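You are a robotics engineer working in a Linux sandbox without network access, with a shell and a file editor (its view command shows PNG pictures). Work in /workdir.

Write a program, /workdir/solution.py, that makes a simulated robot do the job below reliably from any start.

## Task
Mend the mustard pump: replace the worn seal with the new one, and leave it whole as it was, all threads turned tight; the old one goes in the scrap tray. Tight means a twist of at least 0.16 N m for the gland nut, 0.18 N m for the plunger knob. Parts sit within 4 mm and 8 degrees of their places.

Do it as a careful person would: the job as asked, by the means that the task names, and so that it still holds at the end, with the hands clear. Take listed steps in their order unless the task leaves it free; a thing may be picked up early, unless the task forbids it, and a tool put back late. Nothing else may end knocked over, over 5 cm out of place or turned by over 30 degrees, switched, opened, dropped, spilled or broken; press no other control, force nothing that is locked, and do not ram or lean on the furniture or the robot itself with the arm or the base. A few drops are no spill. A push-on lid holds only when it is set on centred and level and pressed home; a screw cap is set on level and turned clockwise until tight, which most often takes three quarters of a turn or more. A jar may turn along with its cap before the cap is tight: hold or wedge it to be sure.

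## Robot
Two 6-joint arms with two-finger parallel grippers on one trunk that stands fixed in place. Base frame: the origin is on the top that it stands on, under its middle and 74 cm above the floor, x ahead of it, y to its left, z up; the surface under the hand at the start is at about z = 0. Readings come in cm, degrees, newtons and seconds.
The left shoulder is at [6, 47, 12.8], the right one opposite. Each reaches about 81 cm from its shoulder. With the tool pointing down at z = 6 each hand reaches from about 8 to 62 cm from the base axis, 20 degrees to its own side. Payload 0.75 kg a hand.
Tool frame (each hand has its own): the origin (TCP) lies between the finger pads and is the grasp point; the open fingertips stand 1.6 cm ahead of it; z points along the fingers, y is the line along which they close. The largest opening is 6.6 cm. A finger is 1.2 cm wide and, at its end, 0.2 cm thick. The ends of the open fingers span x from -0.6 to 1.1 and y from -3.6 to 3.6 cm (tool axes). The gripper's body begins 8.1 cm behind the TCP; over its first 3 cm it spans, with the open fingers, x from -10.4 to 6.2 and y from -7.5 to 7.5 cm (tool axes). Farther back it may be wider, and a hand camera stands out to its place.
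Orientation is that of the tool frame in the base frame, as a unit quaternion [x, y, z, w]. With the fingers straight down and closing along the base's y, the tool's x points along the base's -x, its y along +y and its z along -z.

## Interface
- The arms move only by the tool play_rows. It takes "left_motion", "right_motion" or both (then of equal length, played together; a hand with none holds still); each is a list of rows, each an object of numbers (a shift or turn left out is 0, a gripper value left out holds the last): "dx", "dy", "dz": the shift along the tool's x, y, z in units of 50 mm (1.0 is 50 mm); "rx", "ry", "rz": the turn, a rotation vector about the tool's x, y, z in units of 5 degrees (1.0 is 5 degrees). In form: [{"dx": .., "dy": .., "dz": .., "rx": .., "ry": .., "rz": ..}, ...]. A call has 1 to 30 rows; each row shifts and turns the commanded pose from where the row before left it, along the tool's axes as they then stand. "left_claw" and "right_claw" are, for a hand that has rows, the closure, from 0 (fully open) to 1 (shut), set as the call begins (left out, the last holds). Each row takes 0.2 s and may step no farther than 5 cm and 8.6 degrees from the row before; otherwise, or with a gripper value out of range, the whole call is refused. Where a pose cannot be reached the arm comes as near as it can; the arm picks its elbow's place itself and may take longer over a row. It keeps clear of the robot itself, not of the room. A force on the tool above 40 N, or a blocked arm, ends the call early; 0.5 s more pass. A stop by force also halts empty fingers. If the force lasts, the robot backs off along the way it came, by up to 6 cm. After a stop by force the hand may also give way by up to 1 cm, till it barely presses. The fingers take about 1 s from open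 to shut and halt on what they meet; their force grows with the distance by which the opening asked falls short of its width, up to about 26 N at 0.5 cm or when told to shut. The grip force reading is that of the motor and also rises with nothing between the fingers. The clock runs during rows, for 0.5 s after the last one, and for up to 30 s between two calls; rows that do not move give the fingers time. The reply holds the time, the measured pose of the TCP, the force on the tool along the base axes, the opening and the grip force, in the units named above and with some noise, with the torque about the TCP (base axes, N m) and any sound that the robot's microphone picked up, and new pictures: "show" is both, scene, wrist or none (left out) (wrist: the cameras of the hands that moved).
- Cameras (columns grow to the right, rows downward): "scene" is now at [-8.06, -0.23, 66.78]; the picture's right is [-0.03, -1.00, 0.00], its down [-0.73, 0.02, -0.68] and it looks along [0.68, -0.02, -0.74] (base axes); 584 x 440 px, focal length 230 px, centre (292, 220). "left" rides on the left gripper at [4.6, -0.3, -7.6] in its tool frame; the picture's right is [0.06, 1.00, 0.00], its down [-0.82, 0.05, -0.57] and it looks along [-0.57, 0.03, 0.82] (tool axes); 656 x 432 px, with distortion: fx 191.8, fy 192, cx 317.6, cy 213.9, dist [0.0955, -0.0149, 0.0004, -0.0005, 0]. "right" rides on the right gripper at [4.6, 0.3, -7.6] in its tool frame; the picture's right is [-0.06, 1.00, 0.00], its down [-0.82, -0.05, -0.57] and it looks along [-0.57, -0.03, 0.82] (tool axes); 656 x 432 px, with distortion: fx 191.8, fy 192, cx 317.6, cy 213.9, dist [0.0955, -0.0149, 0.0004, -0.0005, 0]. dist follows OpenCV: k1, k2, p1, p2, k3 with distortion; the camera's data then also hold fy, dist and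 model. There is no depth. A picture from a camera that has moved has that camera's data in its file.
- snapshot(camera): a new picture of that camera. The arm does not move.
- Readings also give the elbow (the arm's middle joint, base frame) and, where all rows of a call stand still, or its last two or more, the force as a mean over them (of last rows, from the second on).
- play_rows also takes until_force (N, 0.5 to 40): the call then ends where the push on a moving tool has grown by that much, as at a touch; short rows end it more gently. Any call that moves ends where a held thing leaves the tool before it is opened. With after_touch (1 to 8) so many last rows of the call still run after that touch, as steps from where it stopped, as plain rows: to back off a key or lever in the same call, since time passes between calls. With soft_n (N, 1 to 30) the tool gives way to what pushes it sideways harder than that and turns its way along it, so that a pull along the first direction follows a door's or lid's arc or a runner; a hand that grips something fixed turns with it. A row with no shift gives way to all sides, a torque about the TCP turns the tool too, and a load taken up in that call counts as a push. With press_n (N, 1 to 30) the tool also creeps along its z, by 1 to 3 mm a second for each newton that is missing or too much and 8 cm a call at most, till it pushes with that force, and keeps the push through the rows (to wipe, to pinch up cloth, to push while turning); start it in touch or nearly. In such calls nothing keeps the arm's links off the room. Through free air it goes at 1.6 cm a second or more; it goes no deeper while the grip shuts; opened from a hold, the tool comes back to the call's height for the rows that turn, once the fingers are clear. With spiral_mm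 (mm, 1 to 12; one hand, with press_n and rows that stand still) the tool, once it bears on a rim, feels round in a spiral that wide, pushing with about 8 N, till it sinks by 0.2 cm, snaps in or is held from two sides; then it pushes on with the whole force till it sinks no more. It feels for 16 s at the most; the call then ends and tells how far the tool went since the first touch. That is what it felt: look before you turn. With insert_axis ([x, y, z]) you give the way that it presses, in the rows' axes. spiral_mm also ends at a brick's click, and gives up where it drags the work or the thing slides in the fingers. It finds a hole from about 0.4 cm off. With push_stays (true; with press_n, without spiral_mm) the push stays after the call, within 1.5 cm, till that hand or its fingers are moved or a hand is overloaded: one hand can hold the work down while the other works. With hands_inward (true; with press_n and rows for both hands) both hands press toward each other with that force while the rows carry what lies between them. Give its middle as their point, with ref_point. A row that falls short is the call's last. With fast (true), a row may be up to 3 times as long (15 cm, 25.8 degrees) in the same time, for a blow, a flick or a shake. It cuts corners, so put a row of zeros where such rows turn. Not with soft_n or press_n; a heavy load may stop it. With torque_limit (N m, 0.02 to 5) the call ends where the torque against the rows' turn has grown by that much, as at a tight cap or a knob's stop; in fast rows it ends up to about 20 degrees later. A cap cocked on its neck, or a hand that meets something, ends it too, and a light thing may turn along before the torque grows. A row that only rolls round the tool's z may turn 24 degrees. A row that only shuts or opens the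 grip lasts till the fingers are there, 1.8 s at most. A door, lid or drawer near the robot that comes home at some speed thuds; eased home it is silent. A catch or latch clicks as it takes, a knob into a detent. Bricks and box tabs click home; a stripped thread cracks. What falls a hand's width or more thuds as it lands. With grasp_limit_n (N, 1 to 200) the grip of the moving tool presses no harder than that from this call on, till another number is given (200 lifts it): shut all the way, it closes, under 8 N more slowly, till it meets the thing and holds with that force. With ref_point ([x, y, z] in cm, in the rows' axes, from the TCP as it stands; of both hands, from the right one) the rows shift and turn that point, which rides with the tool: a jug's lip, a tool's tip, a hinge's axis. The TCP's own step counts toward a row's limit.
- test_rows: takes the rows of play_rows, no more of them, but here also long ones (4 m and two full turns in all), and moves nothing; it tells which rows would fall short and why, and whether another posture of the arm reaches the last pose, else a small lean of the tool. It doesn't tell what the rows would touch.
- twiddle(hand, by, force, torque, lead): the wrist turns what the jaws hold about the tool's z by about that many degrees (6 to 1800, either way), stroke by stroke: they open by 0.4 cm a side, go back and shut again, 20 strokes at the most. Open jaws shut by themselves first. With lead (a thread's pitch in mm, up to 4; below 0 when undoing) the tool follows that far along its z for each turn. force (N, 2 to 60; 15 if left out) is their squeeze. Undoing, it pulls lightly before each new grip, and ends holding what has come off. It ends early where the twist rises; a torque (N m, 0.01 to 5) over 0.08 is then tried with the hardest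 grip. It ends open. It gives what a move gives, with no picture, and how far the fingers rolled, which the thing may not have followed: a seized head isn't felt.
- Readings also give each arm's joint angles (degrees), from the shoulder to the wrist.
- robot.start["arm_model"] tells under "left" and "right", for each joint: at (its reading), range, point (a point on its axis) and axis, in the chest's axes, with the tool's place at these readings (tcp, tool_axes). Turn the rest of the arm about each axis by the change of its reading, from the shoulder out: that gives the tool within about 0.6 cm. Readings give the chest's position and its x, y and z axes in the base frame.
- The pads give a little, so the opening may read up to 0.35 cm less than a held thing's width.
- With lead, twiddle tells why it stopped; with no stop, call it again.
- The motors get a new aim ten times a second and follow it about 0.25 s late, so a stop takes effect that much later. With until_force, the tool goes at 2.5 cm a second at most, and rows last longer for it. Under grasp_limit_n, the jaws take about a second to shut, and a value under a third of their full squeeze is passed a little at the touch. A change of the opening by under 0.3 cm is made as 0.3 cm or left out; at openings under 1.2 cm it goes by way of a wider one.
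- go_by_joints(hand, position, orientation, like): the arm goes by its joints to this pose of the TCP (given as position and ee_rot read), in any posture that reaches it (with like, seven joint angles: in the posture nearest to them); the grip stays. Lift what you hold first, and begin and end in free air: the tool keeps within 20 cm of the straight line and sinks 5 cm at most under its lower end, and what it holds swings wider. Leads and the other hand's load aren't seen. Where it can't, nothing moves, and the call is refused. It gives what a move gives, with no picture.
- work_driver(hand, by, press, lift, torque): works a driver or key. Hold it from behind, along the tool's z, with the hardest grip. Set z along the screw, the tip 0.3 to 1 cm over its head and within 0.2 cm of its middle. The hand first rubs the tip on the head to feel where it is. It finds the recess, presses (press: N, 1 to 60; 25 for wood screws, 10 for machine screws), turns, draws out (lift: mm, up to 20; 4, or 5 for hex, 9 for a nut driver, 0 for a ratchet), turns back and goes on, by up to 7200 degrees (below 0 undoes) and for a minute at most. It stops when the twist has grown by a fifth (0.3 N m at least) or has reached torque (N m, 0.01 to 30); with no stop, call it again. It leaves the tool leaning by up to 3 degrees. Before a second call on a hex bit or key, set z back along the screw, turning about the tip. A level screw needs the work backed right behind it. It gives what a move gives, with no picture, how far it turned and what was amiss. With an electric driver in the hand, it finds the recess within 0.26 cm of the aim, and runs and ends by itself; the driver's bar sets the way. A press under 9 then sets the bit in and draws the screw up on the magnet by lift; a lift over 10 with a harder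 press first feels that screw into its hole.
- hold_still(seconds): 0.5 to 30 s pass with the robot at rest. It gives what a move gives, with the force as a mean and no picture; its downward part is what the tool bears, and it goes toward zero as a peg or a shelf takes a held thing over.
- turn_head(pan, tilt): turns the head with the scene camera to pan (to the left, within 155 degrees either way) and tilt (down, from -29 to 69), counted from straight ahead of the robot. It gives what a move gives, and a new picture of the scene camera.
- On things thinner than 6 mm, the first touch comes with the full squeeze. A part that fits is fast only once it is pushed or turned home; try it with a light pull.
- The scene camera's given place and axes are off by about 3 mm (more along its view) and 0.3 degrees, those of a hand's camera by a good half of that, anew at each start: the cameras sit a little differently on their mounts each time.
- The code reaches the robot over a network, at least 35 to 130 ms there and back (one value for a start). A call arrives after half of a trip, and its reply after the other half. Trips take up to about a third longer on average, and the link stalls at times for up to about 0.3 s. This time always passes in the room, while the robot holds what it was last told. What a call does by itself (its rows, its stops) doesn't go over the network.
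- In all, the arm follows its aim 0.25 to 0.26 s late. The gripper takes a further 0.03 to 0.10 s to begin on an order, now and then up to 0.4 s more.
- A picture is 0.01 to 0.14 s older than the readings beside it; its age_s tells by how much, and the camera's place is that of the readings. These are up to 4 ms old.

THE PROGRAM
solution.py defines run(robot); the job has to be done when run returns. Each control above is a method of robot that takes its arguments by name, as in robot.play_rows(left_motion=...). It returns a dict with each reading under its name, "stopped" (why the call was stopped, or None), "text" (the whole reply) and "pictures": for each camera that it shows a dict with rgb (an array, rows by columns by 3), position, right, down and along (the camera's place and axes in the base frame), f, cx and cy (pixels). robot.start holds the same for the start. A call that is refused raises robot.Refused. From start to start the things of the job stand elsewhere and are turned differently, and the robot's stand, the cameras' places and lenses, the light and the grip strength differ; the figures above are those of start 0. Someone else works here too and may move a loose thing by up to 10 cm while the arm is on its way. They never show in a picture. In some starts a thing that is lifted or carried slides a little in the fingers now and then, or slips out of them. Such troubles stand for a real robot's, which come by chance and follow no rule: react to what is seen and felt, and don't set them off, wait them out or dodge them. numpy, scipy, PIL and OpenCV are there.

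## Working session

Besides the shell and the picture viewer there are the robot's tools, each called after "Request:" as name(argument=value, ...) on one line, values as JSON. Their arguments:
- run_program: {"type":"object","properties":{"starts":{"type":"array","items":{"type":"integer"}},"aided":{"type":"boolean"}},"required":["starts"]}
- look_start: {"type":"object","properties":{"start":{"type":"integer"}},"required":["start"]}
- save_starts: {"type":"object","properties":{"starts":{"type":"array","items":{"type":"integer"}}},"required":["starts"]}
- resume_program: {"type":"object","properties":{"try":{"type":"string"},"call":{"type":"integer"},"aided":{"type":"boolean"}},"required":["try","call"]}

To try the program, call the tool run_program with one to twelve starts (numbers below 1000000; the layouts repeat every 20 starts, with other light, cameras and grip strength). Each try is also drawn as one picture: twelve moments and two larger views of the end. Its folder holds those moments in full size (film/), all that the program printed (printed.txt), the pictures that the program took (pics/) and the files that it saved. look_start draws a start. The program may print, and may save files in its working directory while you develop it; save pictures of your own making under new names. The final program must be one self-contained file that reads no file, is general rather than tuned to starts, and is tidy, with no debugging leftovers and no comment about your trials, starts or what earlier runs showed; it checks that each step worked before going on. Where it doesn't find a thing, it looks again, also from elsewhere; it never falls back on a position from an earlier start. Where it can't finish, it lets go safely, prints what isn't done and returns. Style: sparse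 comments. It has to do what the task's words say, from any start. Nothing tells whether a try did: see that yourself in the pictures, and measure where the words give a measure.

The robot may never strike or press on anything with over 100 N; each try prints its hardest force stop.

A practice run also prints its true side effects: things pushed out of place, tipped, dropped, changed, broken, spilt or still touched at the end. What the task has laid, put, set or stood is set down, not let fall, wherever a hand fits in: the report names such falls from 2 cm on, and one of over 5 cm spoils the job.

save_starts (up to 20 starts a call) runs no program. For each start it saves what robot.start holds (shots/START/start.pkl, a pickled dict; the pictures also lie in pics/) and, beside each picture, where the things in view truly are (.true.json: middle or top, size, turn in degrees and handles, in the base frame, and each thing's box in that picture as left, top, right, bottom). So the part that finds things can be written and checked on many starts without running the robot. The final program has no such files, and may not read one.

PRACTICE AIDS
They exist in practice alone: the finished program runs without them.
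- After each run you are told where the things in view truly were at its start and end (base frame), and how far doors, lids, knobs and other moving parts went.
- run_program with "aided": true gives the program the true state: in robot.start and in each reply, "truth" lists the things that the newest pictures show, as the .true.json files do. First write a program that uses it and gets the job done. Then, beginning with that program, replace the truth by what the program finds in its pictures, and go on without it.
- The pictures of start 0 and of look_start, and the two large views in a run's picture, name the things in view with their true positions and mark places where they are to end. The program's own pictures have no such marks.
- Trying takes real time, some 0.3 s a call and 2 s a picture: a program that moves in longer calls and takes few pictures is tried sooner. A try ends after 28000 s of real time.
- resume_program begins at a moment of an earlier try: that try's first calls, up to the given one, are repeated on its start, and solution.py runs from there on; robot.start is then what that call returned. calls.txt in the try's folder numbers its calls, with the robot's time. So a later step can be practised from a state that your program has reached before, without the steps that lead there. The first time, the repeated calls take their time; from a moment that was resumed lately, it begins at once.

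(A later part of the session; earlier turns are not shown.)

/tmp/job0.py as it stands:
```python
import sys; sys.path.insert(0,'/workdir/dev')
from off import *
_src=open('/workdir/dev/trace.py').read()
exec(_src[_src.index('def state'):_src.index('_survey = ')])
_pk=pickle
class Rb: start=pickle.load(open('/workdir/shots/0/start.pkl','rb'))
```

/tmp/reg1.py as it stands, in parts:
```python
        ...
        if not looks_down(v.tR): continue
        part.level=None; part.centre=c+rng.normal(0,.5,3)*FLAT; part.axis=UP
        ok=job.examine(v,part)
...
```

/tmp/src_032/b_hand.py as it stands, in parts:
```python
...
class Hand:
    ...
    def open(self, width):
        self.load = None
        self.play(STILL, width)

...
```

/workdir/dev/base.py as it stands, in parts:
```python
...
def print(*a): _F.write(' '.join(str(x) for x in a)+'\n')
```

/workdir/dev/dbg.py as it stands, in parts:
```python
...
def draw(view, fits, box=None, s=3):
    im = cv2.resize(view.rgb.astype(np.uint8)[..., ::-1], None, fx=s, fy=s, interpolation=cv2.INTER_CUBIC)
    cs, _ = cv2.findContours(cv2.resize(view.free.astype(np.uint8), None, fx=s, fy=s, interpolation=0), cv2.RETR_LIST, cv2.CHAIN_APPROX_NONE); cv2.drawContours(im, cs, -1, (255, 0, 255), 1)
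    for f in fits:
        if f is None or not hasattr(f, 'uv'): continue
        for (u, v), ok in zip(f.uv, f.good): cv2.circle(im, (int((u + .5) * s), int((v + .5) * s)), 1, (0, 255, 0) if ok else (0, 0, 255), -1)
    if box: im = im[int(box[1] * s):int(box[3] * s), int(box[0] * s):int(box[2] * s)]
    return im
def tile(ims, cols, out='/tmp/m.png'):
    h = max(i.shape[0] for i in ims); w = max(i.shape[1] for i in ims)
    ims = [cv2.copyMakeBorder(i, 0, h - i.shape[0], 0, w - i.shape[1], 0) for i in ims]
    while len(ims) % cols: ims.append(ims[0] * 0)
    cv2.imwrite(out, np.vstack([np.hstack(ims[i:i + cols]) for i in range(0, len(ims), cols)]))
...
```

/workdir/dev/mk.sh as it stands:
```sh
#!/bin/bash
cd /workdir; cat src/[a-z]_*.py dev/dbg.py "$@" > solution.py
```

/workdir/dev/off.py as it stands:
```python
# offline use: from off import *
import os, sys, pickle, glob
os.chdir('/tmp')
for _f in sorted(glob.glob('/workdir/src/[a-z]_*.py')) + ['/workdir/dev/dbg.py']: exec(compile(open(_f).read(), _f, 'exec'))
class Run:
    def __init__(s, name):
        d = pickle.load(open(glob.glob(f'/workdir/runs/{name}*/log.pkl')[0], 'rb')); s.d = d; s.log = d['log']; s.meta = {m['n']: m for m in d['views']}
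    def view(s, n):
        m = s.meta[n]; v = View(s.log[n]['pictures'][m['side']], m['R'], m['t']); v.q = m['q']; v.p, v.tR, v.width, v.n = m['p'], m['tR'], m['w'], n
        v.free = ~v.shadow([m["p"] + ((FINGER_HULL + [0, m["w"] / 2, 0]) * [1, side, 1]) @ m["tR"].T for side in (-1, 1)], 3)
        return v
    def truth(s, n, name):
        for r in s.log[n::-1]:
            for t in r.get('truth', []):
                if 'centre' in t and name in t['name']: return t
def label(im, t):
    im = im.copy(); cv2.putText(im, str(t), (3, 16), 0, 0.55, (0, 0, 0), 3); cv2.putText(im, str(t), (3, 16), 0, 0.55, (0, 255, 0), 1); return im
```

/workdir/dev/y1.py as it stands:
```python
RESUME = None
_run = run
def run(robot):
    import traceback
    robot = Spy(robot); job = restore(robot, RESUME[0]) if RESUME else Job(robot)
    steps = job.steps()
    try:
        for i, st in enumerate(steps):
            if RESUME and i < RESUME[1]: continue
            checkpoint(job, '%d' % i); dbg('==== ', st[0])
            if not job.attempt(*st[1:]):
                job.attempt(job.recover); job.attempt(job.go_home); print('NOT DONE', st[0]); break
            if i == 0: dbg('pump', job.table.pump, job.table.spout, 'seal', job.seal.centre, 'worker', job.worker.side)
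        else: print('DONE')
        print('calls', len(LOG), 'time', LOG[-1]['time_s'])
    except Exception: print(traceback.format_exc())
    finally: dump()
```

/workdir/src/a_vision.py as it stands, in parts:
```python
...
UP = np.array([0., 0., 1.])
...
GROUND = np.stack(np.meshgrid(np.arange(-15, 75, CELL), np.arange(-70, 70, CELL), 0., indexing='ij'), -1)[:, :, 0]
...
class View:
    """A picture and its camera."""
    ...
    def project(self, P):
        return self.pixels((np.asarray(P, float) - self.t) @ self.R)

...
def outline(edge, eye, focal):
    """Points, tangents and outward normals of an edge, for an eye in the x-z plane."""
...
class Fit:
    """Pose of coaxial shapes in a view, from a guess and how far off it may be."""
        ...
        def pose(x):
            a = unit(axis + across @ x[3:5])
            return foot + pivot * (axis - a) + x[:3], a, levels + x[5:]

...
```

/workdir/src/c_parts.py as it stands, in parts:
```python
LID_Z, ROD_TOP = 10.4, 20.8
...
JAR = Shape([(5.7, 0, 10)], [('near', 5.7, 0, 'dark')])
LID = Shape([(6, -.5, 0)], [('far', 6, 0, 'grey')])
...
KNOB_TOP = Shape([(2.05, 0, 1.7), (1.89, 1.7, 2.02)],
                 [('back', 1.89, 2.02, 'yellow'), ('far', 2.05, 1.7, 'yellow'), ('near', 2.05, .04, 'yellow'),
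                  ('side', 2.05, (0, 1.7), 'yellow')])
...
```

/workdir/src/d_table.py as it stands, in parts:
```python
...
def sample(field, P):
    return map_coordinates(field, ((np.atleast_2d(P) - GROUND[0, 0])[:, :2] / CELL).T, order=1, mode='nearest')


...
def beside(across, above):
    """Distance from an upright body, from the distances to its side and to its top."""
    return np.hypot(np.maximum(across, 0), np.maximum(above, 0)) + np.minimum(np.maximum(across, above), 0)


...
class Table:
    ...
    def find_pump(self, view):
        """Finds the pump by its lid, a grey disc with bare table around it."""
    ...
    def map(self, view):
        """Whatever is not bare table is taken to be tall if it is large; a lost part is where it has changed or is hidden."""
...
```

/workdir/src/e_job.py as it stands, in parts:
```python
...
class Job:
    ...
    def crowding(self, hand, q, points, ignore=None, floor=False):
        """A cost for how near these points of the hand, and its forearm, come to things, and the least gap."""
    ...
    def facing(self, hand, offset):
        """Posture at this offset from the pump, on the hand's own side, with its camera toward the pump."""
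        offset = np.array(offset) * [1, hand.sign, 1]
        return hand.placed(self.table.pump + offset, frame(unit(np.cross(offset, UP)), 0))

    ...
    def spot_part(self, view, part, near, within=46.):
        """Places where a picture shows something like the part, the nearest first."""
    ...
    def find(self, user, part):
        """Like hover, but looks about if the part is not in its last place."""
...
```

```bash
cd /workdir && sed -i 's/        part.level=None; part.centre=c+/        if job.table.unsure is None: job.table.unsure=job.table.tall*0\n        part.level=None; part.centre=c+/' /tmp/reg1.py && python /tmp/reg1.py 031_start11 031_start6 031_start0 031_start5 032 | cut -c1-150
```

```text
031_start11 84 plunger knob was True 1.76 now True 1.76 [-0.  0.  0.] [0. 0. 1.] T [-0.06  0.18  0.12] 0 
031_start11 99 spring was True 1.79 now True 1.78 [-0.   -0.01 -0.  ] [0. 0. 1.] T [-0.08  0.19  0.09] 0 
031_start11 169 gland nut was True 1.66 now True 1.68 [ 0.  0. -0.] [0. 0. 1.] T [-0.14  0.16  0.  ] 0 
031_start11 188 bush was True 1.67 now True 1.67 [-0.   -0.01  0.01] [0. 0. 1.] T [-0.11  0.2   0.01] 0 
031_start11 206 worn seal was True 1.49 now True 1.49 [-0.    0.01 -0.  ] [0. 0. 1.] T [ 0.08  0.06 -0.06] 0 
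031_start11 211 worn seal was True 1.49 now True 1.46 [-0. -0.  0.] [0. 0. 1.] T [-0.24 -0.58  0.04] 0 
031_start11 213 worn seal was True 1.44 now True 1.44 [ 0. -0. -0.] [0. 0. 1.] T [-0.22 -0.46  0.09] 0 
031_start11 216 worn seal was True 1.52 now True 1.51 [0.01 0.   0.01] [0. 0. 1.] T [-0.2  -0.49  0.1 ] 0 
031_start11 228 worn seal was True 1.33 now True 1.33 [ 0.   -0.    0.01] [0. 0. 1.] T [-0.14 -0.55  0.05] 0 
031_start11 232 new seal was True 1.81 now True 1.79 [ 0.   -0.    0.01] [0. 0. 1.] T [-0.22  0.11 -0.05] 0 
031_start11 256 bush was True 1.12 now True 1.12 [-0. -0. -0.] [0. 0. 1.] T [-0.05  0.22  0.04] 0 
031_start11 277 gland nut was True 1.68 now True 1.69 [-0. -0.  0.] [0. 0. 1.] T [-0.13  0.14  0.01] 0 
031_start11 361 spring was True 1.81 now True 1.77 [-0.  0. -0.] [0. 0. 1.] T [-0.02  0.19  0.1 ] 0 
031_start11 384 plunger knob was True 1.77 now True 1.77 [-0.  0. -0.] [0. 0. 1.] T [-0.08  0.19  0.05] 0 
031_start11 471 worn seal was True 1.48 now True 1.48 [-0.  0. -0.] [0. 0. 1.] T [-0.15 -0.48 -0.01] 0 
031_start6 81 plunger knob was True 1.69 now True 1.69 [ 0.  0. -0.] [0. 0. 1.] T [-0.31 -0.22  0.11] 0 
031_start6 97 spring was True 1.73 now True 1.65 [-0.  0.  0.] [0. 0. 1.] T [-0.26  0.29  0.09] 0 
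031_start6 164 gland nut was True 1.78 now True 1.78 [-0. -0. -0.] [0. 0. 1.] T [-0.34 -0.38 -0.02] 0 
031_start6 181 bush was True 1.73 now True 1.73 [-0. -0. -0.] [0. 0. 1.] T [-0.28  0.38 -0.09] 0 
031_start6 199 worn seal was True 1.50 now True 1.50 [ 0. -0.  0.] [0. 0. 1.] T [-0.45 -0.09 -0.02] 0 
031_start6 218 new seal was True 1.62 now True 1.62 [-0. -0. -0.] [0. 0. 1.] T [-0.29  0.17  0.02] 0 
031_start6 244 bush was True 1.61 now True 1.61 [-0.  0. -0.] [0. 0. 1.] T [-0.23  0.26 -0.1 ] 0 
031_start6 267 gland nut was True 1.82 now True 1.82 [-0. -0.  0.] [0. 0. 1.] T [-0.36 -0.37 -0.02] 0 
031_start6 349 spring was True 1.64 now True 1.57 [ 0.   -0.    0.01] [0. 0. 1.] T [-0.27  0.08  0.07] 0 
031_start6 372 plunger knob was True 1.71 now True 1.71 [ 0.   -0.    0.01] [0. 0. 1.] T [-0.34 -0.21  0.09] 0 
031_start6 456 worn seal was True 1.46 now True 1.46 [-0.01 -0.    0.  ] [0. 0. 1.] T [-0.48 -0.07 -0.04] 0 
031_start0 88 plunger knob was True 1.65 now True 1.65 [ 0. -0. -0.] [0. 0. 1.] T [0.03 0.28 0.15] 0 
031_start5 85 plunger knob was True 1.74 now True 1.74 [-0. -0. -0.] [0. 0. 1.] T [0.23 0.09 0.18] 0 
032 5 spring was True 1.65 now True 1.65 [-0.  0.  0.] [0. 0. 1.] T [-0.07  0.2   0.09] 0 
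032 32 bush was True 1.74 now True 1.74 [-0.  0.  0.] [0. 0. 1.] T [-0.12  0.21  0.  ] 0 
032 50 bush was True 1.49 now True 1.49 [-0.    0.01 -0.01] [0. 0. 1.] T [0.09 0.01 0.09] 180 Traceback (most recent call last):
  File "/tmp/reg1.py", line 13, in <module>
    nm=min((x for x in r.log[n].get('truth',[]) if 'centre' in x),key=lambda x:np.linalg.norm(x['centre']-t))['name']
       ~~~^^^^^^^^^^^^^^^^^^^^^^^^^^^^^^^^^^^^^^^^^^^^^^^^^^^^^^^^^^^^^^^^^^^^^^^^^^^^^^^^^^^^^^^^^^^^^^^^^^^
ValueError: min() iterable argument is empty
```

```bash
cd /workdir && df -h /workdir | tail -1; dev/mk.sh dev/trace.py dev/y1.py && python -m py_compile solution.py
```

```text
/dev/vda        252G  3.5G   78G   5% /
```

Request:
run_program(starts=[41,44,45,50,53,55,57,59], aided=true)

```text
start 41: the program ran to its end; ended at 979 s after 474 calls; force stops 0; side effects: none; picture: runs/034_start41/film.png
truly, at the start (base frame, cm): new seal middle [12.9, -19.4, 0.5], turned 132.0 degrees; return spring middle [29.5, -3.0, 17.3], turned -90.0 degrees; gland nut middle [29.5, -3.0, 13.4], turned -90.0 degrees; plunger knob middle [29.5, -3.0, 20.4], turned -90.0 degrees; scrap tray top [26.5, 25.0, 0.4], turned -90.0 degrees; mustard pump middle [27.3, -3.0, 10.4], turned -90.0 degrees; peg board middle [26.5, -27.0, 0.8], turned -90.0 degrees; scrap tray middle [26.5, 25.0, 1.3], turned -90.0 degrees
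truly, at the end (base frame, cm): return spring middle [29.8, -2.9, 17.3], turned 78.0 degrees; gland nut middle [29.6, -3.1, 13.4], turned -67.0 degrees; plunger knob middle [29.6, -3.1, 20.4], turned -107.0 degrees; worn seal middle [26.5, 25.1, 0.9], turned -65.0 degrees; scrap tray top [26.5, 25.0, 0.4], turned -90.0 degrees; peg board middle [26.5, -27.0, 0.8], turned -90.0 degrees; scrap tray middle [26.5, 25.0, 1.3], turned -90.0 degrees
DONE
calls 475 time 979.0

start 44: the program ran to its end; ended at 131 s after 64 calls; force stops 0; side effects: none; picture: runs/034_start44/film.png
truly, at the start (base frame, cm): new seal middle [17.8, -15.2, 0.5], turned -150.0 degrees; return spring middle [29.5, 2.0, 17.3], turned -90.0 degrees; gland nut middle [29.5, 2.0, 13.4], turned -90.0 degrees; plunger knob middle [29.5, 2.0, 20.4], turned -90.0 degrees; scrap tray top [26.5, 30.0, 0.4], turned -90.0 degrees; mustard pump middle [27.3, 2.0, 10.4], turned -90.0 degrees; scrap tray middle [26.5, 30.0, 1.3], turned -90.0 degrees; peg board middle [26.5, -22.0, 0.8], turned -90.0 degrees; leaflet middle [46.3, -34.8, 13.3], turned -78.0 degrees
truly, at the end (base frame, cm): new seal middle [17.8, -15.2, 0.5], turned -150.0 degrees; return spring middle [29.5, 2.0, 17.3], turned -90.0 degrees; gland nut middle [29.5, 2.0, 13.4], turned -90.0 degrees; plunger knob middle [29.5, 2.0, 20.4], turned -90.0 degrees; scrap tray top [26.5, 30.0, 0.4], turned -90.0 degrees; leaflet middle [46.3, -34.8, 13.3], turned -78.0 degrees; scrap tray middle [26.5, 30.0, 1.3], turned -90.0 degrees; peg board middle [26.5, -22.0, 0.8], turned -90.0 degrees
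Trouble: the right hand has no free way
Trouble: the right hand has no free way
Trouble: the right hand has no free way
Trouble: the right hand has no free way
Trouble: the right hand has no free way
Trouble: the right hand has no free way
Trouble: the right hand has no free way
Trouble: the right hand has no free way
NOT DONE finding the pump and the tray
calls 65 time 131.0

start 45: the program ran to its end; ended at 1145 s after 554 calls; force stops 0; side effects: none; picture: runs/034_start45/film.png
truly, at the start (base frame, cm): new seal middle [20.4, -27.4, 1.3], turned -35.0 degrees; return spring middle [29.5, -8.0, 17.3], turned -90.0 degrees; gland nut middle [29.5, -8.0, 13.4], turned -90.0 degrees; plunger knob middle [29.5, -8.0, 20.4], turned -90.0 degrees; scrap tray top [26.5, 20.0, 0.4], turned -90.0 degrees; mustard pump middle [27.3, -8.0, 10.4], turned -90.0 degrees; peg board middle [22.6, -30.3, 0.8], turned -80.0 degrees; leaflet middle [45.0, -39.1, 13.3], turned -88.0 degrees; scrap tray middle [26.5, 20.0, 1.3], turned -90.0 degrees
truly, at the end (base frame, cm): return spring middle [29.5, -7.9, 17.3], turned 95.0 degrees; gland nut middle [29.5, -8.0, 13.4], turned -63.0 degrees; plunger knob middle [29.5, -8.0, 20.4], turned -112.0 degrees; worn seal middle [26.2, 20.3, 0.9], turned -37.0 degrees; scrap tray top [26.5, 20.0, 0.4], turned -90.0 degrees; leaflet middle [45.0, -39.1, 13.3], turned -88.0 degrees; peg board middle [22.6, -30.3, 0.8], turned -80.0 degrees; scrap tray middle [26.5, 20.0, 1.3], turned -90.0 degrees
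Trouble: the pump is not where it was
Trouble: the pump is not where it was
Trouble: the pump is not where it was
Trouble: the pump is not where it was
Trouble: the fingers closed to 0.0 cm, which is not the spring
DONE
calls 555 time 1144.8

start 50: the program ran to its end; ended at 1060 s after 518 calls; force stops 0; side effects: none; picture: runs/034_start50/film.png
truly, at the start (base frame, cm): new seal middle [12.6, -23.9, 0.9], turned 111.0 degrees; return spring middle [29.5, -3.0, 17.3], turned -90.0 degrees; gland nut middle [29.5, -3.0, 13.4], turned -90.0 degrees; plunger knob middle [29.5, -3.0, 20.4], turned -90.0 degrees; scrap tray top [26.5, 25.0, 0.4], turned -90.0 degrees; mustard pump middle [27.3, -3.0, 10.4], turned -90.0 degrees; peg board middle [17.1, -23.2, 0.8], turned -79.0 degrees; leaflet middle [46.8, -42.7, 13.3], turned -106.0 degrees; scrap tray middle [26.5, 25.0, 1.3], turned -90.0 degrees
truly, at the end (base frame, cm): return spring middle [29.9, -3.3, 17.3], turned 43.0 degrees; gland nut middle [29.7, -3.4, 13.4], turned -73.0 degrees; plunger knob middle [29.7, -3.4, 20.4], turned -75.0 degrees; worn seal middle [26.6, 25.0, 0.9], turned 4.0 degrees; scrap tray top [26.5, 25.0, 0.4], turned -90.0 degrees; leaflet middle [46.8, -42.7, 13.3], turned -106.0 degrees; scrap tray middle [26.5, 25.0, 1.3], turned -90.0 degrees; peg board middle [17.1, -23.2, 0.8], turned -79.0 degrees
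Trouble: the new seal does not go over the rod
DONE
calls 519 time 1059.7

start 53: the program ran to its end; ended at 159 s after 88 calls; force stops 0; side effects: none; picture: runs/034_start53/film.png
truly, at the start (base frame, cm): new seal middle [6.2, -23.8, 0.5], turned -179.0 degrees; return spring middle [24.5, -8.0, 17.3], turned -90.0 degrees; gland nut middle [24.5, -8.0, 13.4], turned -90.0 degrees; plunger knob middle [24.5, -8.0, 20.4], turned -90.0 degrees; scrap tray top [21.5, 20.0, 0.4], turned -90.0 degrees; leaflet middle [43.1, -46.5, 13.3], turned -110.0 degrees; peg board middle [21.5, -32.0, 0.8], turned -90.0 degrees; mustard pump middle [22.3, -8.0, 10.4], turned -90.0 degrees; scrap tray middle [21.5, 20.0, 1.3], turned -90.0 degrees
truly, at the end (base frame, cm): new seal middle [6.2, -23.8, 0.5], turned -179.0 degrees; return spring middle [24.5, -8.0, 17.3], turned -90.0 degrees; gland nut middle [24.5, -8.0, 13.4], turned -90.0 degrees; plunger knob middle [24.5, -8.0, 20.4], turned -90.0 degrees; scrap tray top [21.5, 20.0, 0.4], turned -90.0 degrees; leaflet middle [43.1, -46.5, 13.3], turned -110.0 degrees; peg board middle [21.5, -32.0, 0.8], turned -90.0 degrees; scrap tray middle [21.5, 20.0, 1.3], turned -90.0 degrees
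Trouble: the left hand has no free way
Trouble: the left hand has no free way
Trouble: the left hand has no free way
Trouble: the pump is not where it was
Trouble: the left hand has no free way
Trouble: the pump is not where it was
Trouble: the left hand has no free way
Trouble: the pump is not where it was
NOT DONE finding the pump and the tray
calls 89 time 159.3

start 55: the program ran to its end; ended at 894 s after 472 calls; force stops 0; side effects: none; picture: runs/034_start55/film.png
truly, at the start (base frame, cm): new seal middle [15.1, -3.0, 0.5], turned -73.0 degrees; return spring middle [29.5, 7.0, 17.3], turned -90.0 degrees; gland nut middle [29.5, 7.0, 13.4], turned -90.0 degrees; plunger knob middle [29.5, 7.0, 20.4], turned -90.0 degrees; scrap tray top [26.5, 35.0, 0.4], turned -90.0 degrees; mustard pump middle [27.3, 7.0, 10.4], turned -90.0 degrees; scrap tray middle [26.5, 35.0, 1.3], turned -90.0 degrees; peg board middle [26.5, -17.0, 0.8], turned -90.0 degrees
truly, at the end (base frame, cm): return spring middle [29.7, 7.0, 17.3], turned -78.0 degrees; gland nut middle [29.5, 7.1, 13.4], turned -71.0 degrees; plunger knob middle [29.5, 7.1, 20.4], turned -113.0 degrees; worn seal middle [26.9, 35.3, 0.9], turned -29.0 degrees; scrap tray top [26.5, 35.0, 0.4], turned -90.0 degrees; scrap tray middle [26.5, 35.0, 1.3], turned -90.0 degrees; peg board middle [26.5, -17.0, 0.8], turned -90.0 degrees
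DONE
calls 473 time 894.3

start 57: the program ran to its end; ended at 168 s after 89 calls; force stops 0; side effects: none; picture: runs/034_start57/film.png
truly, at the start (base frame, cm): new seal middle [8.1, -29.2, 0.5], turned -45.0 degrees; return spring middle [19.5, -3.0, 17.3], turned -90.0 degrees; gland nut middle [19.5, -3.0, 13.4], turned -90.0 degrees; plunger knob middle [19.5, -3.0, 20.4], turned -90.0 degrees; scrap tray top [16.5, 25.0, 0.4], turned -90.0 degrees; mustard pump middle [17.3, -3.0, 10.4], turned -90.0 degrees; leaflet middle [49.6, -23.2, 13.3], turned -74.0 degrees; peg board middle [16.5, -27.0, 0.8], turned -90.0 degrees; scrap tray middle [16.5, 25.0, 1.3], turned -90.0 degrees
truly, at the end (base frame, cm): new seal middle [8.1, -29.2, 0.5], turned -45.0 degrees; return spring middle [19.5, -3.0, 17.3], turned -90.0 degrees; gland nut middle [19.5, -3.0, 13.4], turned -90.0 degrees; plunger knob middle [19.5, -3.0, 20.4], turned -90.0 degrees; scrap tray top [16.5, 25.0, 0.4], turned -90.0 degrees; peg board middle [16.5, -27.0, 0.8], turned -90.0 degrees; scrap tray middle [16.5, 25.0, 1.3], turned -90.0 degrees; leaflet middle [49.6, -23.2, 13.3], turned -74.0 degrees
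Trouble: the left hand has no free way
Trouble: the left hand has no free way
Trouble: the left hand has no free way
Trouble: the left hand has no free way
Trouble: the left hand has no free way
Trouble: the left hand has no free way
Trouble: the left hand has no free way
Trouble: the left hand has no free way
NOT DONE finding the pump and the tray
calls 90 time 167.5

start 59: the program ran to its end; ended at 965 s after 484 calls; force stops 0; side effects: none; picture: runs/034_start59/film.png
truly, at the start (base frame, cm): new seal middle [6.6, -26.3, 0.5], turned 27.0 degrees; return spring middle [24.5, 2.0, 17.3], turned -90.0 degrees; gland nut middle [24.5, 2.0, 13.4], turned -90.0 degrees; plunger knob middle [24.5, 2.0, 20.4], turned -90.0 degrees; scrap tray top [21.5, 30.0, 0.4], turned -90.0 degrees; mustard pump middle [22.3, 2.0, 10.4], turned -90.0 degrees; scrap tray middle [21.5, 30.0, 1.3], turned -90.0 degrees; peg board middle [21.5, -22.0, 0.8], turned -90.0 degrees
truly, at the end (base frame, cm): return spring middle [23.9, 1.9, 17.3], turned -26.0 degrees; gland nut middle [23.8, 2.0, 13.4], turned -71.0 degrees; plunger knob middle [23.8, 2.0, 20.4], turned -107.0 degrees; worn seal middle [21.6, 30.2, 0.9], turned -20.0 degrees; scrap tray top [21.5, 30.0, 0.4], turned -90.0 degrees; scrap tray middle [21.5, 30.0, 1.3], turned -90.0 degrees; peg board middle [21.5, -22.0, 0.8], turned -90.0 degrees
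DONE
calls 485 time 964.6
```

```bash
cd /workdir; for s in 44 53 57 45; do echo "#### $s"; head -22 runs/034_start$s/dbg.txt | cut -c1-200; done
```

```text
#### 44
== checkpoint 0 call 0
====  finding the pump and the tray
> survey ()
3 t10 spot_part(view3, [29.17  2.04 -0.  ]) -> ([ 17.74 -14.97   0.5 ]) [at None [0. 0. 1.]] T[17.8, -15.2, 0.5]/0/-150.0
> calibrate (right)
 5 t15 see_whole_pump(view5, shape) -> Fit([28.47  2.64  0.09] tilt [ 1.66 -0.31] lv [-0.  10.4 11.5 19.3] share [0.94 0.71 0.93 1.  ])
!! calibrate: the right hand has no free way
> recover ()
 > survey ()
> survey ()
11 t26 spot_part(view11, [29.15  2.06 -0.  ]) -> ([ 17.71 -14.99   0.5 ]) [at [ 17.74 -14.97   0.5 ] [0. 0. 1.]] T[17.8, -15.2, 0.5]/0/-150.0
> calibrate (right)
 13 t31 see_whole_pump(view13, shape) -> Fit([28.46  2.61  0.12] tilt [ 1.62 -0.32] lv [-0.  10.4 11.5 19.3] share [0.94 0.83 0.95 1.  ])
!! calibrate: the right hand has no free way
> recover ()
 > survey ()
> survey ()
19 t41 spot_part(view19, [29.16  2.05 -0.  ]) -> ([ 17.73 -15.     0.5 ]) [at [ 17.71 -14.99   0.5 ] [0. 0. 1.]] T[17.8, -15.2, 0.5]/0/-150.0
> calibrate (right)
 21 t46 see_whole_pump(view21, shape) -> Fit([28.42  2.59  0.05] tilt [ 1.72 -0.14] lv [-0.  10.4 11.5 19.3] share [0.94 0.79 0.9  1.  ])
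!! calibrate: the right hand has no free way
> recover ()
#### 53
== checkpoint 0 call 0
====  finding the pump and the tray
> survey ()
3 t6 spot_part(view3, [25.11 -7.52  0.  ]) -> ([  6.93 -23.55   0.5 ]) [at None [0. 0. 1.]] T[6.2, -23.8, 0.5]/0/-179.0
> calibrate (left)
 5 t10 see_whole_pump(view5, shape) -> Fit([23.94 -9.01  0.76] tilt [2.89 2.34] lv [-0.  10.4 11.5 19.3] share [1.   0.88 0.89 0.69])
 7 t13 see_whole_pump(view7, shape) -> Fit([25.35 -8.16  0.9 ] tilt [2.32 3.57] lv [-0.  10.4 11.5 19.3] share [1.   0.44 0.7  0.  ])
!! calibrate: the left hand has no free way
> recover ()
 > survey ()
> survey ()
14 t25 spot_part(view14, [25.15 -7.51  0.  ]) -> ([  6.93 -23.54   0.5 ]) [at [  6.93 -23.55   0.5 ] [0. 0. 1.]] T[6.2, -23.8, 0.5]/0/-179.0
> calibrate (left)
 16 t30 see_whole_pump(view16, shape) -> Fit([23.93 -9.04  0.8 ] tilt [2.88 2.38] lv [-0.  10.4 11.5 19.3] share [1.   0.88 0.93 0.72])
 18 t33 see_whole_pump(view18, shape) -> Fit([25.24 -8.16  0.86] tilt [2.64 3.42] lv [-0.  10.4 11.5 19.3] share [1.   0.38 0.7  0.  ])
!! calibrate: the left hand has no free way
> recover ()
 > survey ()
> survey ()
25 t46 spot_part(view25, [25.14 -7.52  0.  ]) -> ([  6.94 -23.55   0.5 ]) [at [  6.93 -23.54   0.5 ] [0. 0. 1.]] T[6.2, -23.8, 0.5]/0/-179.0
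> calibrate (left)
 27 t50 see_whole_pump(view27, shape) -> Fit([23.95 -9.06  0.74] tilt [2.91 2.21] lv [-0.  10.4 11.5 19.3] share [1.   0.88 0.86 0.78])
#### 57
== checkpoint 0 call 0
====  finding the pump and the tray
> survey ()
4 t8 spot_part(view4, [19.21 -2.95  0.  ]) -> ([  7.94 -29.04   0.5 ]) [at None [0. 0. 1.]] T[8.1, -29.2, 0.5]/0/-45.0
> calibrate (left)
 6 t12 see_whole_pump(view6, shape) -> Fit([18.17 -3.46 -0.29] tilt [-0.01 -0.93] lv [-0.  10.4 11.5 19.3] share [0.94 0.83 0.93 0.88])
 8 t15 see_whole_pump(view8, shape) -> Fit([18.18 -3.4   0.  ] tilt [-0.03  0.55] lv [-0.  10.4 11.5 19.3] share [1.   0.72 0.97 0.  ])
!! calibrate: the left hand has no free way
> recover ()
 > survey ()
> survey ()
15 t28 spot_part(view15, [19.21 -2.92  0.  ]) -> ([  7.92 -29.03   0.5 ]) [at [  7.94 -29.04   0.5 ] [0. 0. 1.]] T[8.1, -29.2, 0.5]/0/-45.0
> calibrate (left)
 17 t33 see_whole_pump(view17, shape) -> Fit([18.17 -3.48 -0.38] tilt [ 0.01 -1.19] lv [-0.  10.4 11.5 19.3] share [0.94 0.67 0.93 0.97])
 19 t36 see_whole_pump(view19, shape) -> Fit([18.18 -3.43  0.01] tilt [-0.05  0.61] lv [-0.  10.4 11.5 19.3] share [1.   0.73 1.   0.  ])
!! calibrate: the left hand has no free way
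> recover ()
 > survey ()
> survey ()
26 t49 spot_part(view26, [19.22 -2.95  0.  ]) -> ([  7.94 -29.05   0.5 ]) [at [  7.92 -29.03   0.5 ] [0. 0. 1.]] T[8.1, -29.2, 0.5]/0/-45.0
> calibrate (left)
 28 t53 see_whole_pump(view28, shape) -> Fit([18.14 -3.46 -0.38] tilt [ 0.14 -1.28] lv [-0.  10.4 11.5 19.3] share [1.   0.67 0.95 0.97])
#### 45
== checkpoint 0 call 0
====  finding the pump and the tray
> survey ()
3 t6 spot_part(view3, [30.18 -7.99  0.  ]) -> ([ 21.59 -27.66   0.5 ]) [at None [0. 0. 1.]] T[20.4, -27.4, 1.3]/0/-35.0
> calibrate (left)
 5 t11 see_whole_pump(view5, shape) -> Fit([30.31 -5.1  -2.35] tilt [-0.34 -6.45] lv [-0.  10.4 11.5 19.3] share [0.94 0.21 0.95 1.  ])
 !! see_whole_pump: the pump is not where it was
!! calibrate: the pump is not where it was
> recover ()
 > survey ()
> survey ()
14 t26 spot_part(view14, [30.18 -7.98  0.  ]) -> ([ 21.61 -27.66   0.5 ]) [at [ 21.59 -27.66   0.5 ] [0. 0. 1.]] T[20.4, -27.4, 1.3]/0/-35.0
> calibrate (left)
 16 t31 see_whole_pump(view16, shape) -> Fit([30.36 -5.05 -2.31] tilt [-0.37 -6.4 ] lv [-0.  10.4 11.5 19.3] share [1.   0.29 0.93 1.  ])
 !! see_whole_pump: the pump is not where it was
!! calibrate: the pump is not where it was
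> recover ()
 > survey ()
> survey ()
25 t46 spot_part(view25, [30.18 -7.98  0.  ]) -> ([ 21.61 -27.66   0.5 ]) [at [ 21.61 -27.66   0.5 ] [0. 0. 1.]] T[20.4, -27.4, 1.3]/0/-35.0
> calibrate (left)
 27 t50 see_whole_pump(view27, shape) -> Fit([30.3  -5.01 -2.36] tilt [-0.38 -6.32] lv [-0.  10.4 11.5 19.3] share [1.   0.29 0.93 1.  ])
```

```bash
cd /workdir && cat > /tmp/h1.py <<'EOF'
exec(open('/tmp/job0.py').read())
ims=[]
for s in (44,53,57,45):
    r=Run('034_start%d'%s)
    class Rb2: start=r.log[0]
    job=Job(Rb2); T=job.table
    v=View(pickle.load(open(f'/workdir/runs/034_start{s}/first.pkl','rb')))
    T.find_pump(v); T.tray.find(v); T.board.find(v); T.map(v)
    job.seal.centre=job.spot_part(v,job.seal,T.pump)[0]
    im=v.rgb.astype(np.uint8)[...,::-1].copy()
    for u,w in v.project(GROUND[abs(T.tall)<.6]).astype(int): cv2.circle(im,(u,w),0,(0,0,255),-1)
    ims.append(label(im,s))
    for h in job.hands:
        for off in ((-6,22,26),(-6,21,12),(-12,14,20)):
            q=job.facing(h,off)
            if q is None: print(s,h.side,off,None); continue
            pts=h.outline(6.6); p,R=h.pose(q); P=p+pts@R.T
            print(s,h.side,off,p,'cost %.1f gap %.1f'%job.crowding(h,q,pts),'tall %.1f'%beside(sample(T.tall,P),P[:,2]-27).min(),'pump r %.1f'%np.linalg.norm((P-T.pump)[:,:2],axis=1).min())
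    del r
tile(ims,2)
EOF
python /tmp/h1.py
```

```text
44 left (-6, 22, 26) [23.16 24.04 26.  ] cost 0.0 gap 13.0 tall 13.6 pump r 11.6
44 left (-6, 21, 12) [23.16 23.04 12.  ] cost 0.0 gap 7.5 tall 12.8 pump r 10.7
44 left (-12, 14, 20) [17.17 16.04 20.  ] cost 0.0 gap 9.0 tall 9.9 pump r 7.3
44 right (-6, 22, 26) [ 23.17 -19.96  26.  ] cost 1.1 gap 1.5 tall 1.5 pump r 11.6
44 right (-6, 21, 12) [ 23.17 -18.96  12.  ] cost 67.6 gap -1.2 tall -0.6 pump r 10.7
44 right (-12, 14, 20) [ 17.17 -11.96  20.  ] cost 0.0 gap 6.4 tall 7.0 pump r 7.3
53 left (-6, 22, 26) [19.11 14.48 26.  ] cost 0.0 gap 10.5 tall 11.1 pump r 11.6
53 left (-6, 21, 12) [19.11 13.48 12.  ] cost 0.0 gap 7.5 tall 8.7 pump r 10.7
53 left (-12, 14, 20) [13.12  6.48 20.  ] cost 28.2 gap -0.5 tall 0.1 pump r 7.3
53 right (-6, 22, 26) [ 19.11 -29.52  26.  ] cost 0.0 gap 7.2 tall 7.8 pump r 11.6
53 right (-6, 21, 12) [ 19.11 -28.52  12.  ] cost 0.0 gap 5.0 tall 5.6 pump r 10.7
53 right (-12, 14, 20) [ 13.11 -21.52  20.  ] cost 0.0 gap 9.0 tall 10.0 pump r 7.3
57 left (-6, 22, 26) [13.21 19.05 26.  ] cost 0.0 gap 11.4 tall 11.8 pump r 11.6
57 left (-6, 21, 12) [13.21 18.05 12.  ] cost 0.0 gap 7.5 tall 9.1 pump r 10.7
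57 left (-12, 14, 20) [ 7.21 11.05 20.  ] cost 34.1 gap -0.6 tall -0.0 pump r 7.3
57 right (-6, 22, 26) [ 13.21 -24.95  26.  ] cost 0.0 gap 8.2 tall 8.8 pump r 11.6
57 right (-6, 21, 12) [ 13.21 -23.95  12.  ] cost 0.0 gap 6.6 tall 7.2 pump r 10.7
57 right (-12, 14, 20) [  7.21 -16.96  20.  ] cost 0.0 gap 4.6 tall 5.2 pump r 7.3
45 left (-6, 22, 26) [24.18 14.01 26.  ] cost 0.0 gap 14.1 tall 14.7 pump r 11.6
45 left (-6, 21, 12) [24.18 13.01 12.  ] cost 0.0 gap 7.5 tall 12.9 pump r 10.7
45 left (-12, 14, 20) [18.18  6.02 20.  ] cost 0.0 gap 4.1 tall 4.7 pump r 7.3
45 right (-6, 22, 26) [ 24.18 -29.99  26.  ] cost 0.0 gap 5.8 tall 5.8 pump r 11.6
45 right (-6, 21, 12) [ 24.18 -28.99  12.  ] cost 0.0 gap 3.3 tall 3.9 pump r 10.7
45 right (-12, 14, 20) [ 18.19 -21.99  20.  ] cost 0.0 gap 8.7 tall 9.3 pump r 7.3
```

View /tmp/m.png

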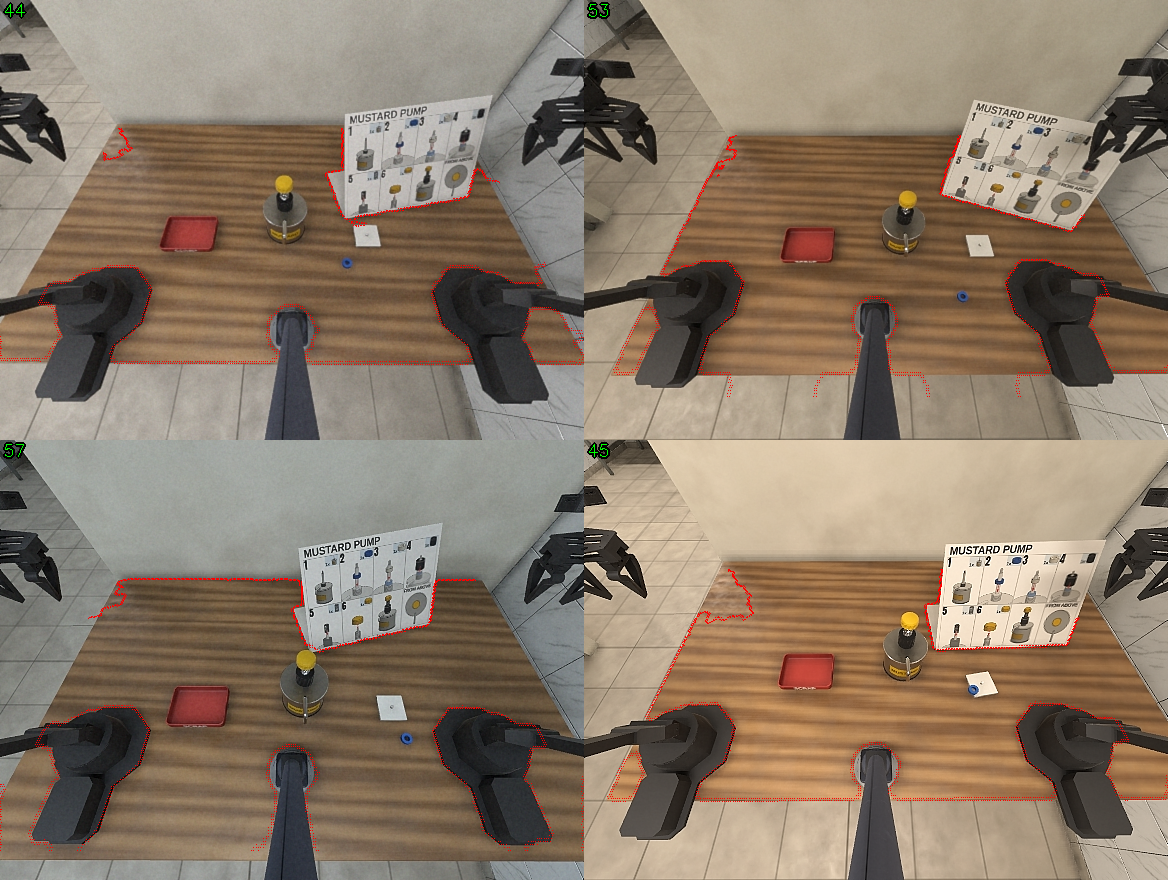

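```bash
cd /workdir && grep -n "see_whole_pump\|cal " runs/034_start45/dbg.txt | cut -c1-220 | sed -n 9,30p; cat > /tmp/h2.py <<'EOF'
exec(open('/tmp/job0.py').read())
ims=[]
for s,ns in ((45,(5,7)),(53,(5,7)),(57,(6,8))):
    r=Run('034_start%d'%s)
    class Rb2: start=r.log[0]
    job=Job(Rb2); T=job.table
    v=View(pickle.load(open(f'/workdir/runs/034_start{s}/first.pkl','rb')))
    T.find_pump(v)
    for n in ns:
        v=r.view(n)
        f=Fit(v,[JAR,LID,job.nut.shape,KNOB_TOP],T.pump,UP,[0,LID_Z,11.5,19.3],1,5,0,25)
        f0=Fit(v,[JAR,LID,job.nut.shape,KNOB_TOP],T.pump,UP,[0,LID_Z,11.5,19.3],1e-4,1e-4,0,0)
        print(s,n,f.foot,np.degrees(f.axis[:2]),f.share)
        im=draw(v,[f],None,2)
        for u,w in f0.uv: cv2.circle(im,(int(2*u+1),int(2*w+1)),1,(255,255,0),-1)
        ims.append(label(im[0:520,400:900],'%d %d'%(s,n)))
    del r
tile(ims,3)
EOF
python /tmp/h2.py
```

```text
38: 49 t90 see_whole_pump(view49, shape) -> Fit([30.32 -5.03 -2.4 ] tilt [-0.33 -6.54] lv [-0.  10.4 11.5 19.3] share [1.   0.04 0.91 1.  ])
39: 51 t93 see_whole_pump(view51, shape) -> Fit([29.71 -6.11 -1.82] tilt [-0.66 -4.26] lv [-0.  10.4 11.5 19.3] share [0.96 0.37 0.85 0.  ])
40: 53 t96 see_whole_pump(view53, shape) -> Fit([30.75 -5.68 -1.24] tilt [-0.97 -5.22] lv [-0.  10.4 11.5 19.3] share [1.   0.56 0.96 0.89])
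41:  cal left [-0.33 -0.53  0.06  2.24 -3.36  0.57 -0.    0.   -0.   -0.08 -0.14 -0.11] misfit 0.045 [array([1.  , 0.04, 0.91, 1.  ]), array([0.96, 0.37, 0.85, 0.  ]), array([1.  , 0.56, 0.96, 0.89])]
43: 56 t105 see_whole_pump(view56, shape) -> Fit([30.5  -9.83 -1.72] tilt [-2.05  4.91] lv [-0.  10.4 11.5 19.3] share [0.94 0.71 0.98 1.  ])
44: 58 t108 see_whole_pump(view58, shape) -> Fit([29.28 -8.81 -1.32] tilt [-1.94  3.03] lv [-0.  10.4 11.5 19.3] share [0.96 0.88 0.88 0.  ])
45: 64 t126 see_whole_pump(view60, shape) -> Fit([31.22 -9.28 -0.63] tilt [-3.18  3.05] lv [ 0.  10.4 11.5 19.3] share [0.   1.   0.78 0.98])
46: 64 t126 see_whole_pump(view62, shape) -> Fit([31.04 -9.49 -0.65] tilt [-2.87  3.5 ] lv [ 0.  10.4 11.5 19.3] share [0.   0.92 1.   1.  ])
47: 64 t126 see_whole_pump(view64, shape) -> Fit([31.04 -9.29 -0.64] tilt [-2.91  3.13] lv [ 0.  10.4 11.5 19.3] share [0.   0.95 0.93 1.  ])
48:  cal right [-1.66 -1.45  1.12  3.98 -0.92  0.72 -0.02  0.01 -0.03 -0.21  0.04 -0.03] misfit 0.027 [array([0.94, 0.71, 0.98, 1.  ]), array([0.96, 0.88, 0.88, 0.  ]), array([0.  , 1.  , 0.78, 0.98]), array([0.  , 0.92,
400: 549 t1127 see_whole_pump(view549, shape, 0.50) -> Fit([29.5  -8.01 -0.22] tilt [-0.04  1.55] lv [ 0.   10.4  11.38 19.1 ] share [1.   0.88 0.93 1.  ])
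45 5 [30.31 -5.1  -2.35] [-0.34 -6.45] [0.94 0.21 0.95 1.  ]
45 7 [29.5  -5.9  -0.98] [-1.37  2.24] [0.88 0.   0.43 0.  ]
53 5 [23.94 -9.01  0.76] [2.89 2.34] [1.   0.88 0.89 0.69]
53 7 [25.35 -8.16  0.9 ] [2.32 3.57] [1.   0.44 0.7  0.  ]
57 6 [18.17 -3.46 -0.29] [-0.01 -0.93] [0.94 0.83 0.93 0.88]
57 8 [18.18 -3.4   0.  ] [-0.03  0.55] [1.   0.72 0.97 0.  ]
```

View /tmp/m.png

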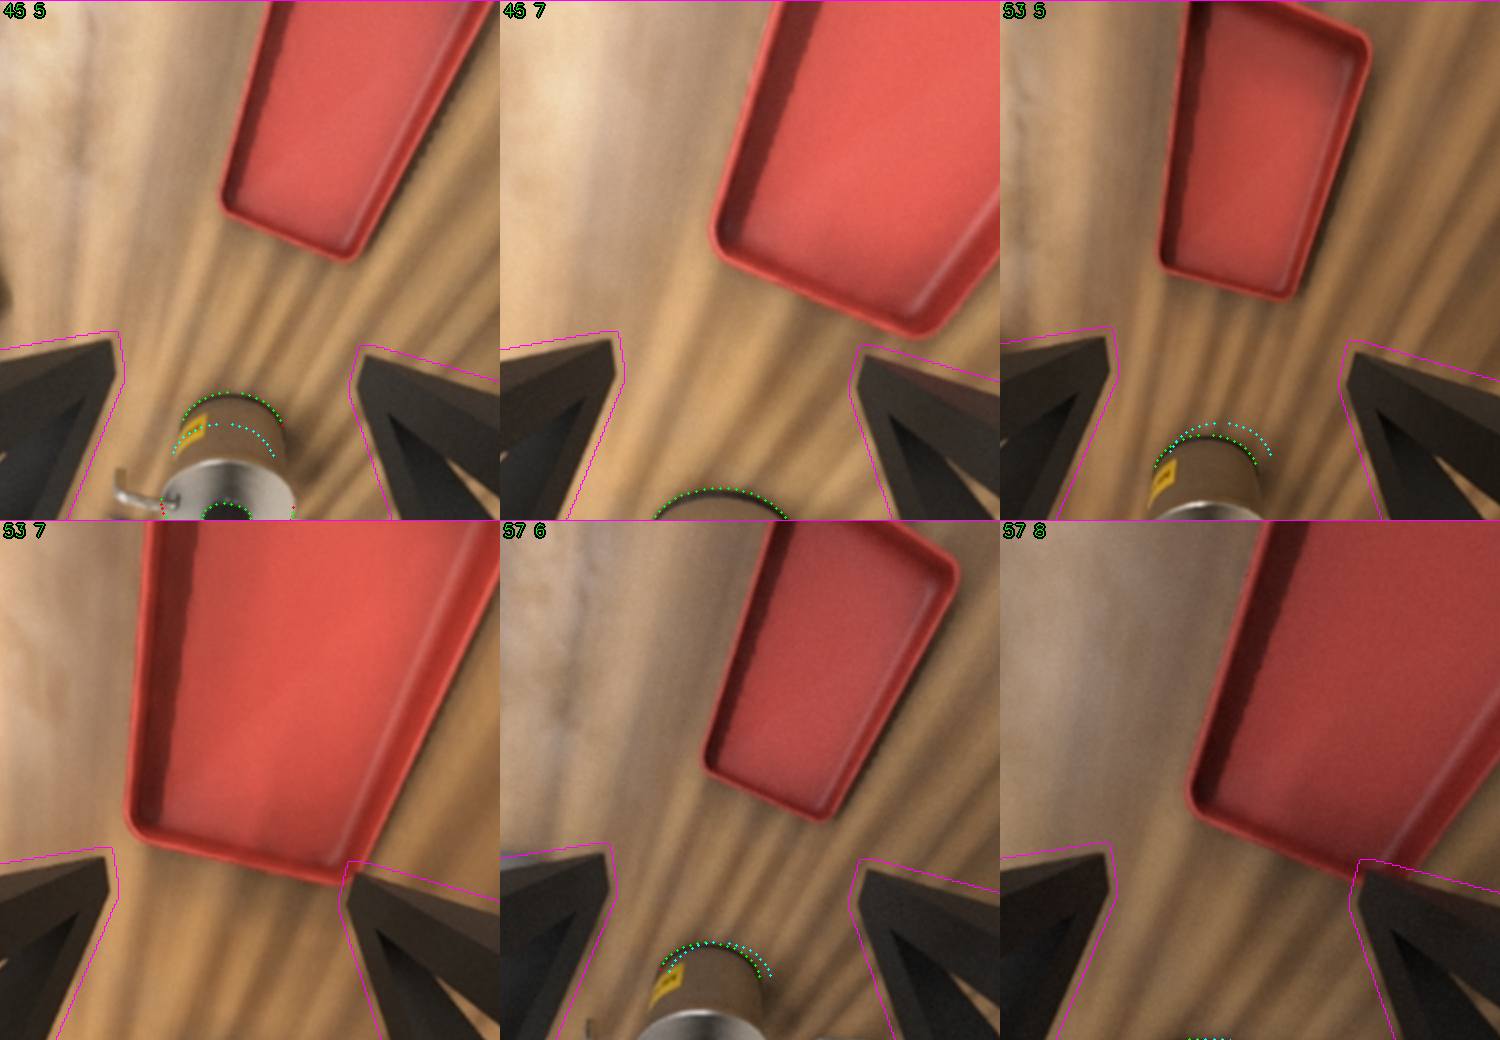

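```bash
cd /workdir && sed -i 's/im\[0:520,400:900\]/im[360:864,380:900]/' /tmp/h2.py && python /tmp/h2.py >/dev/null
```

```text
(no output)
```

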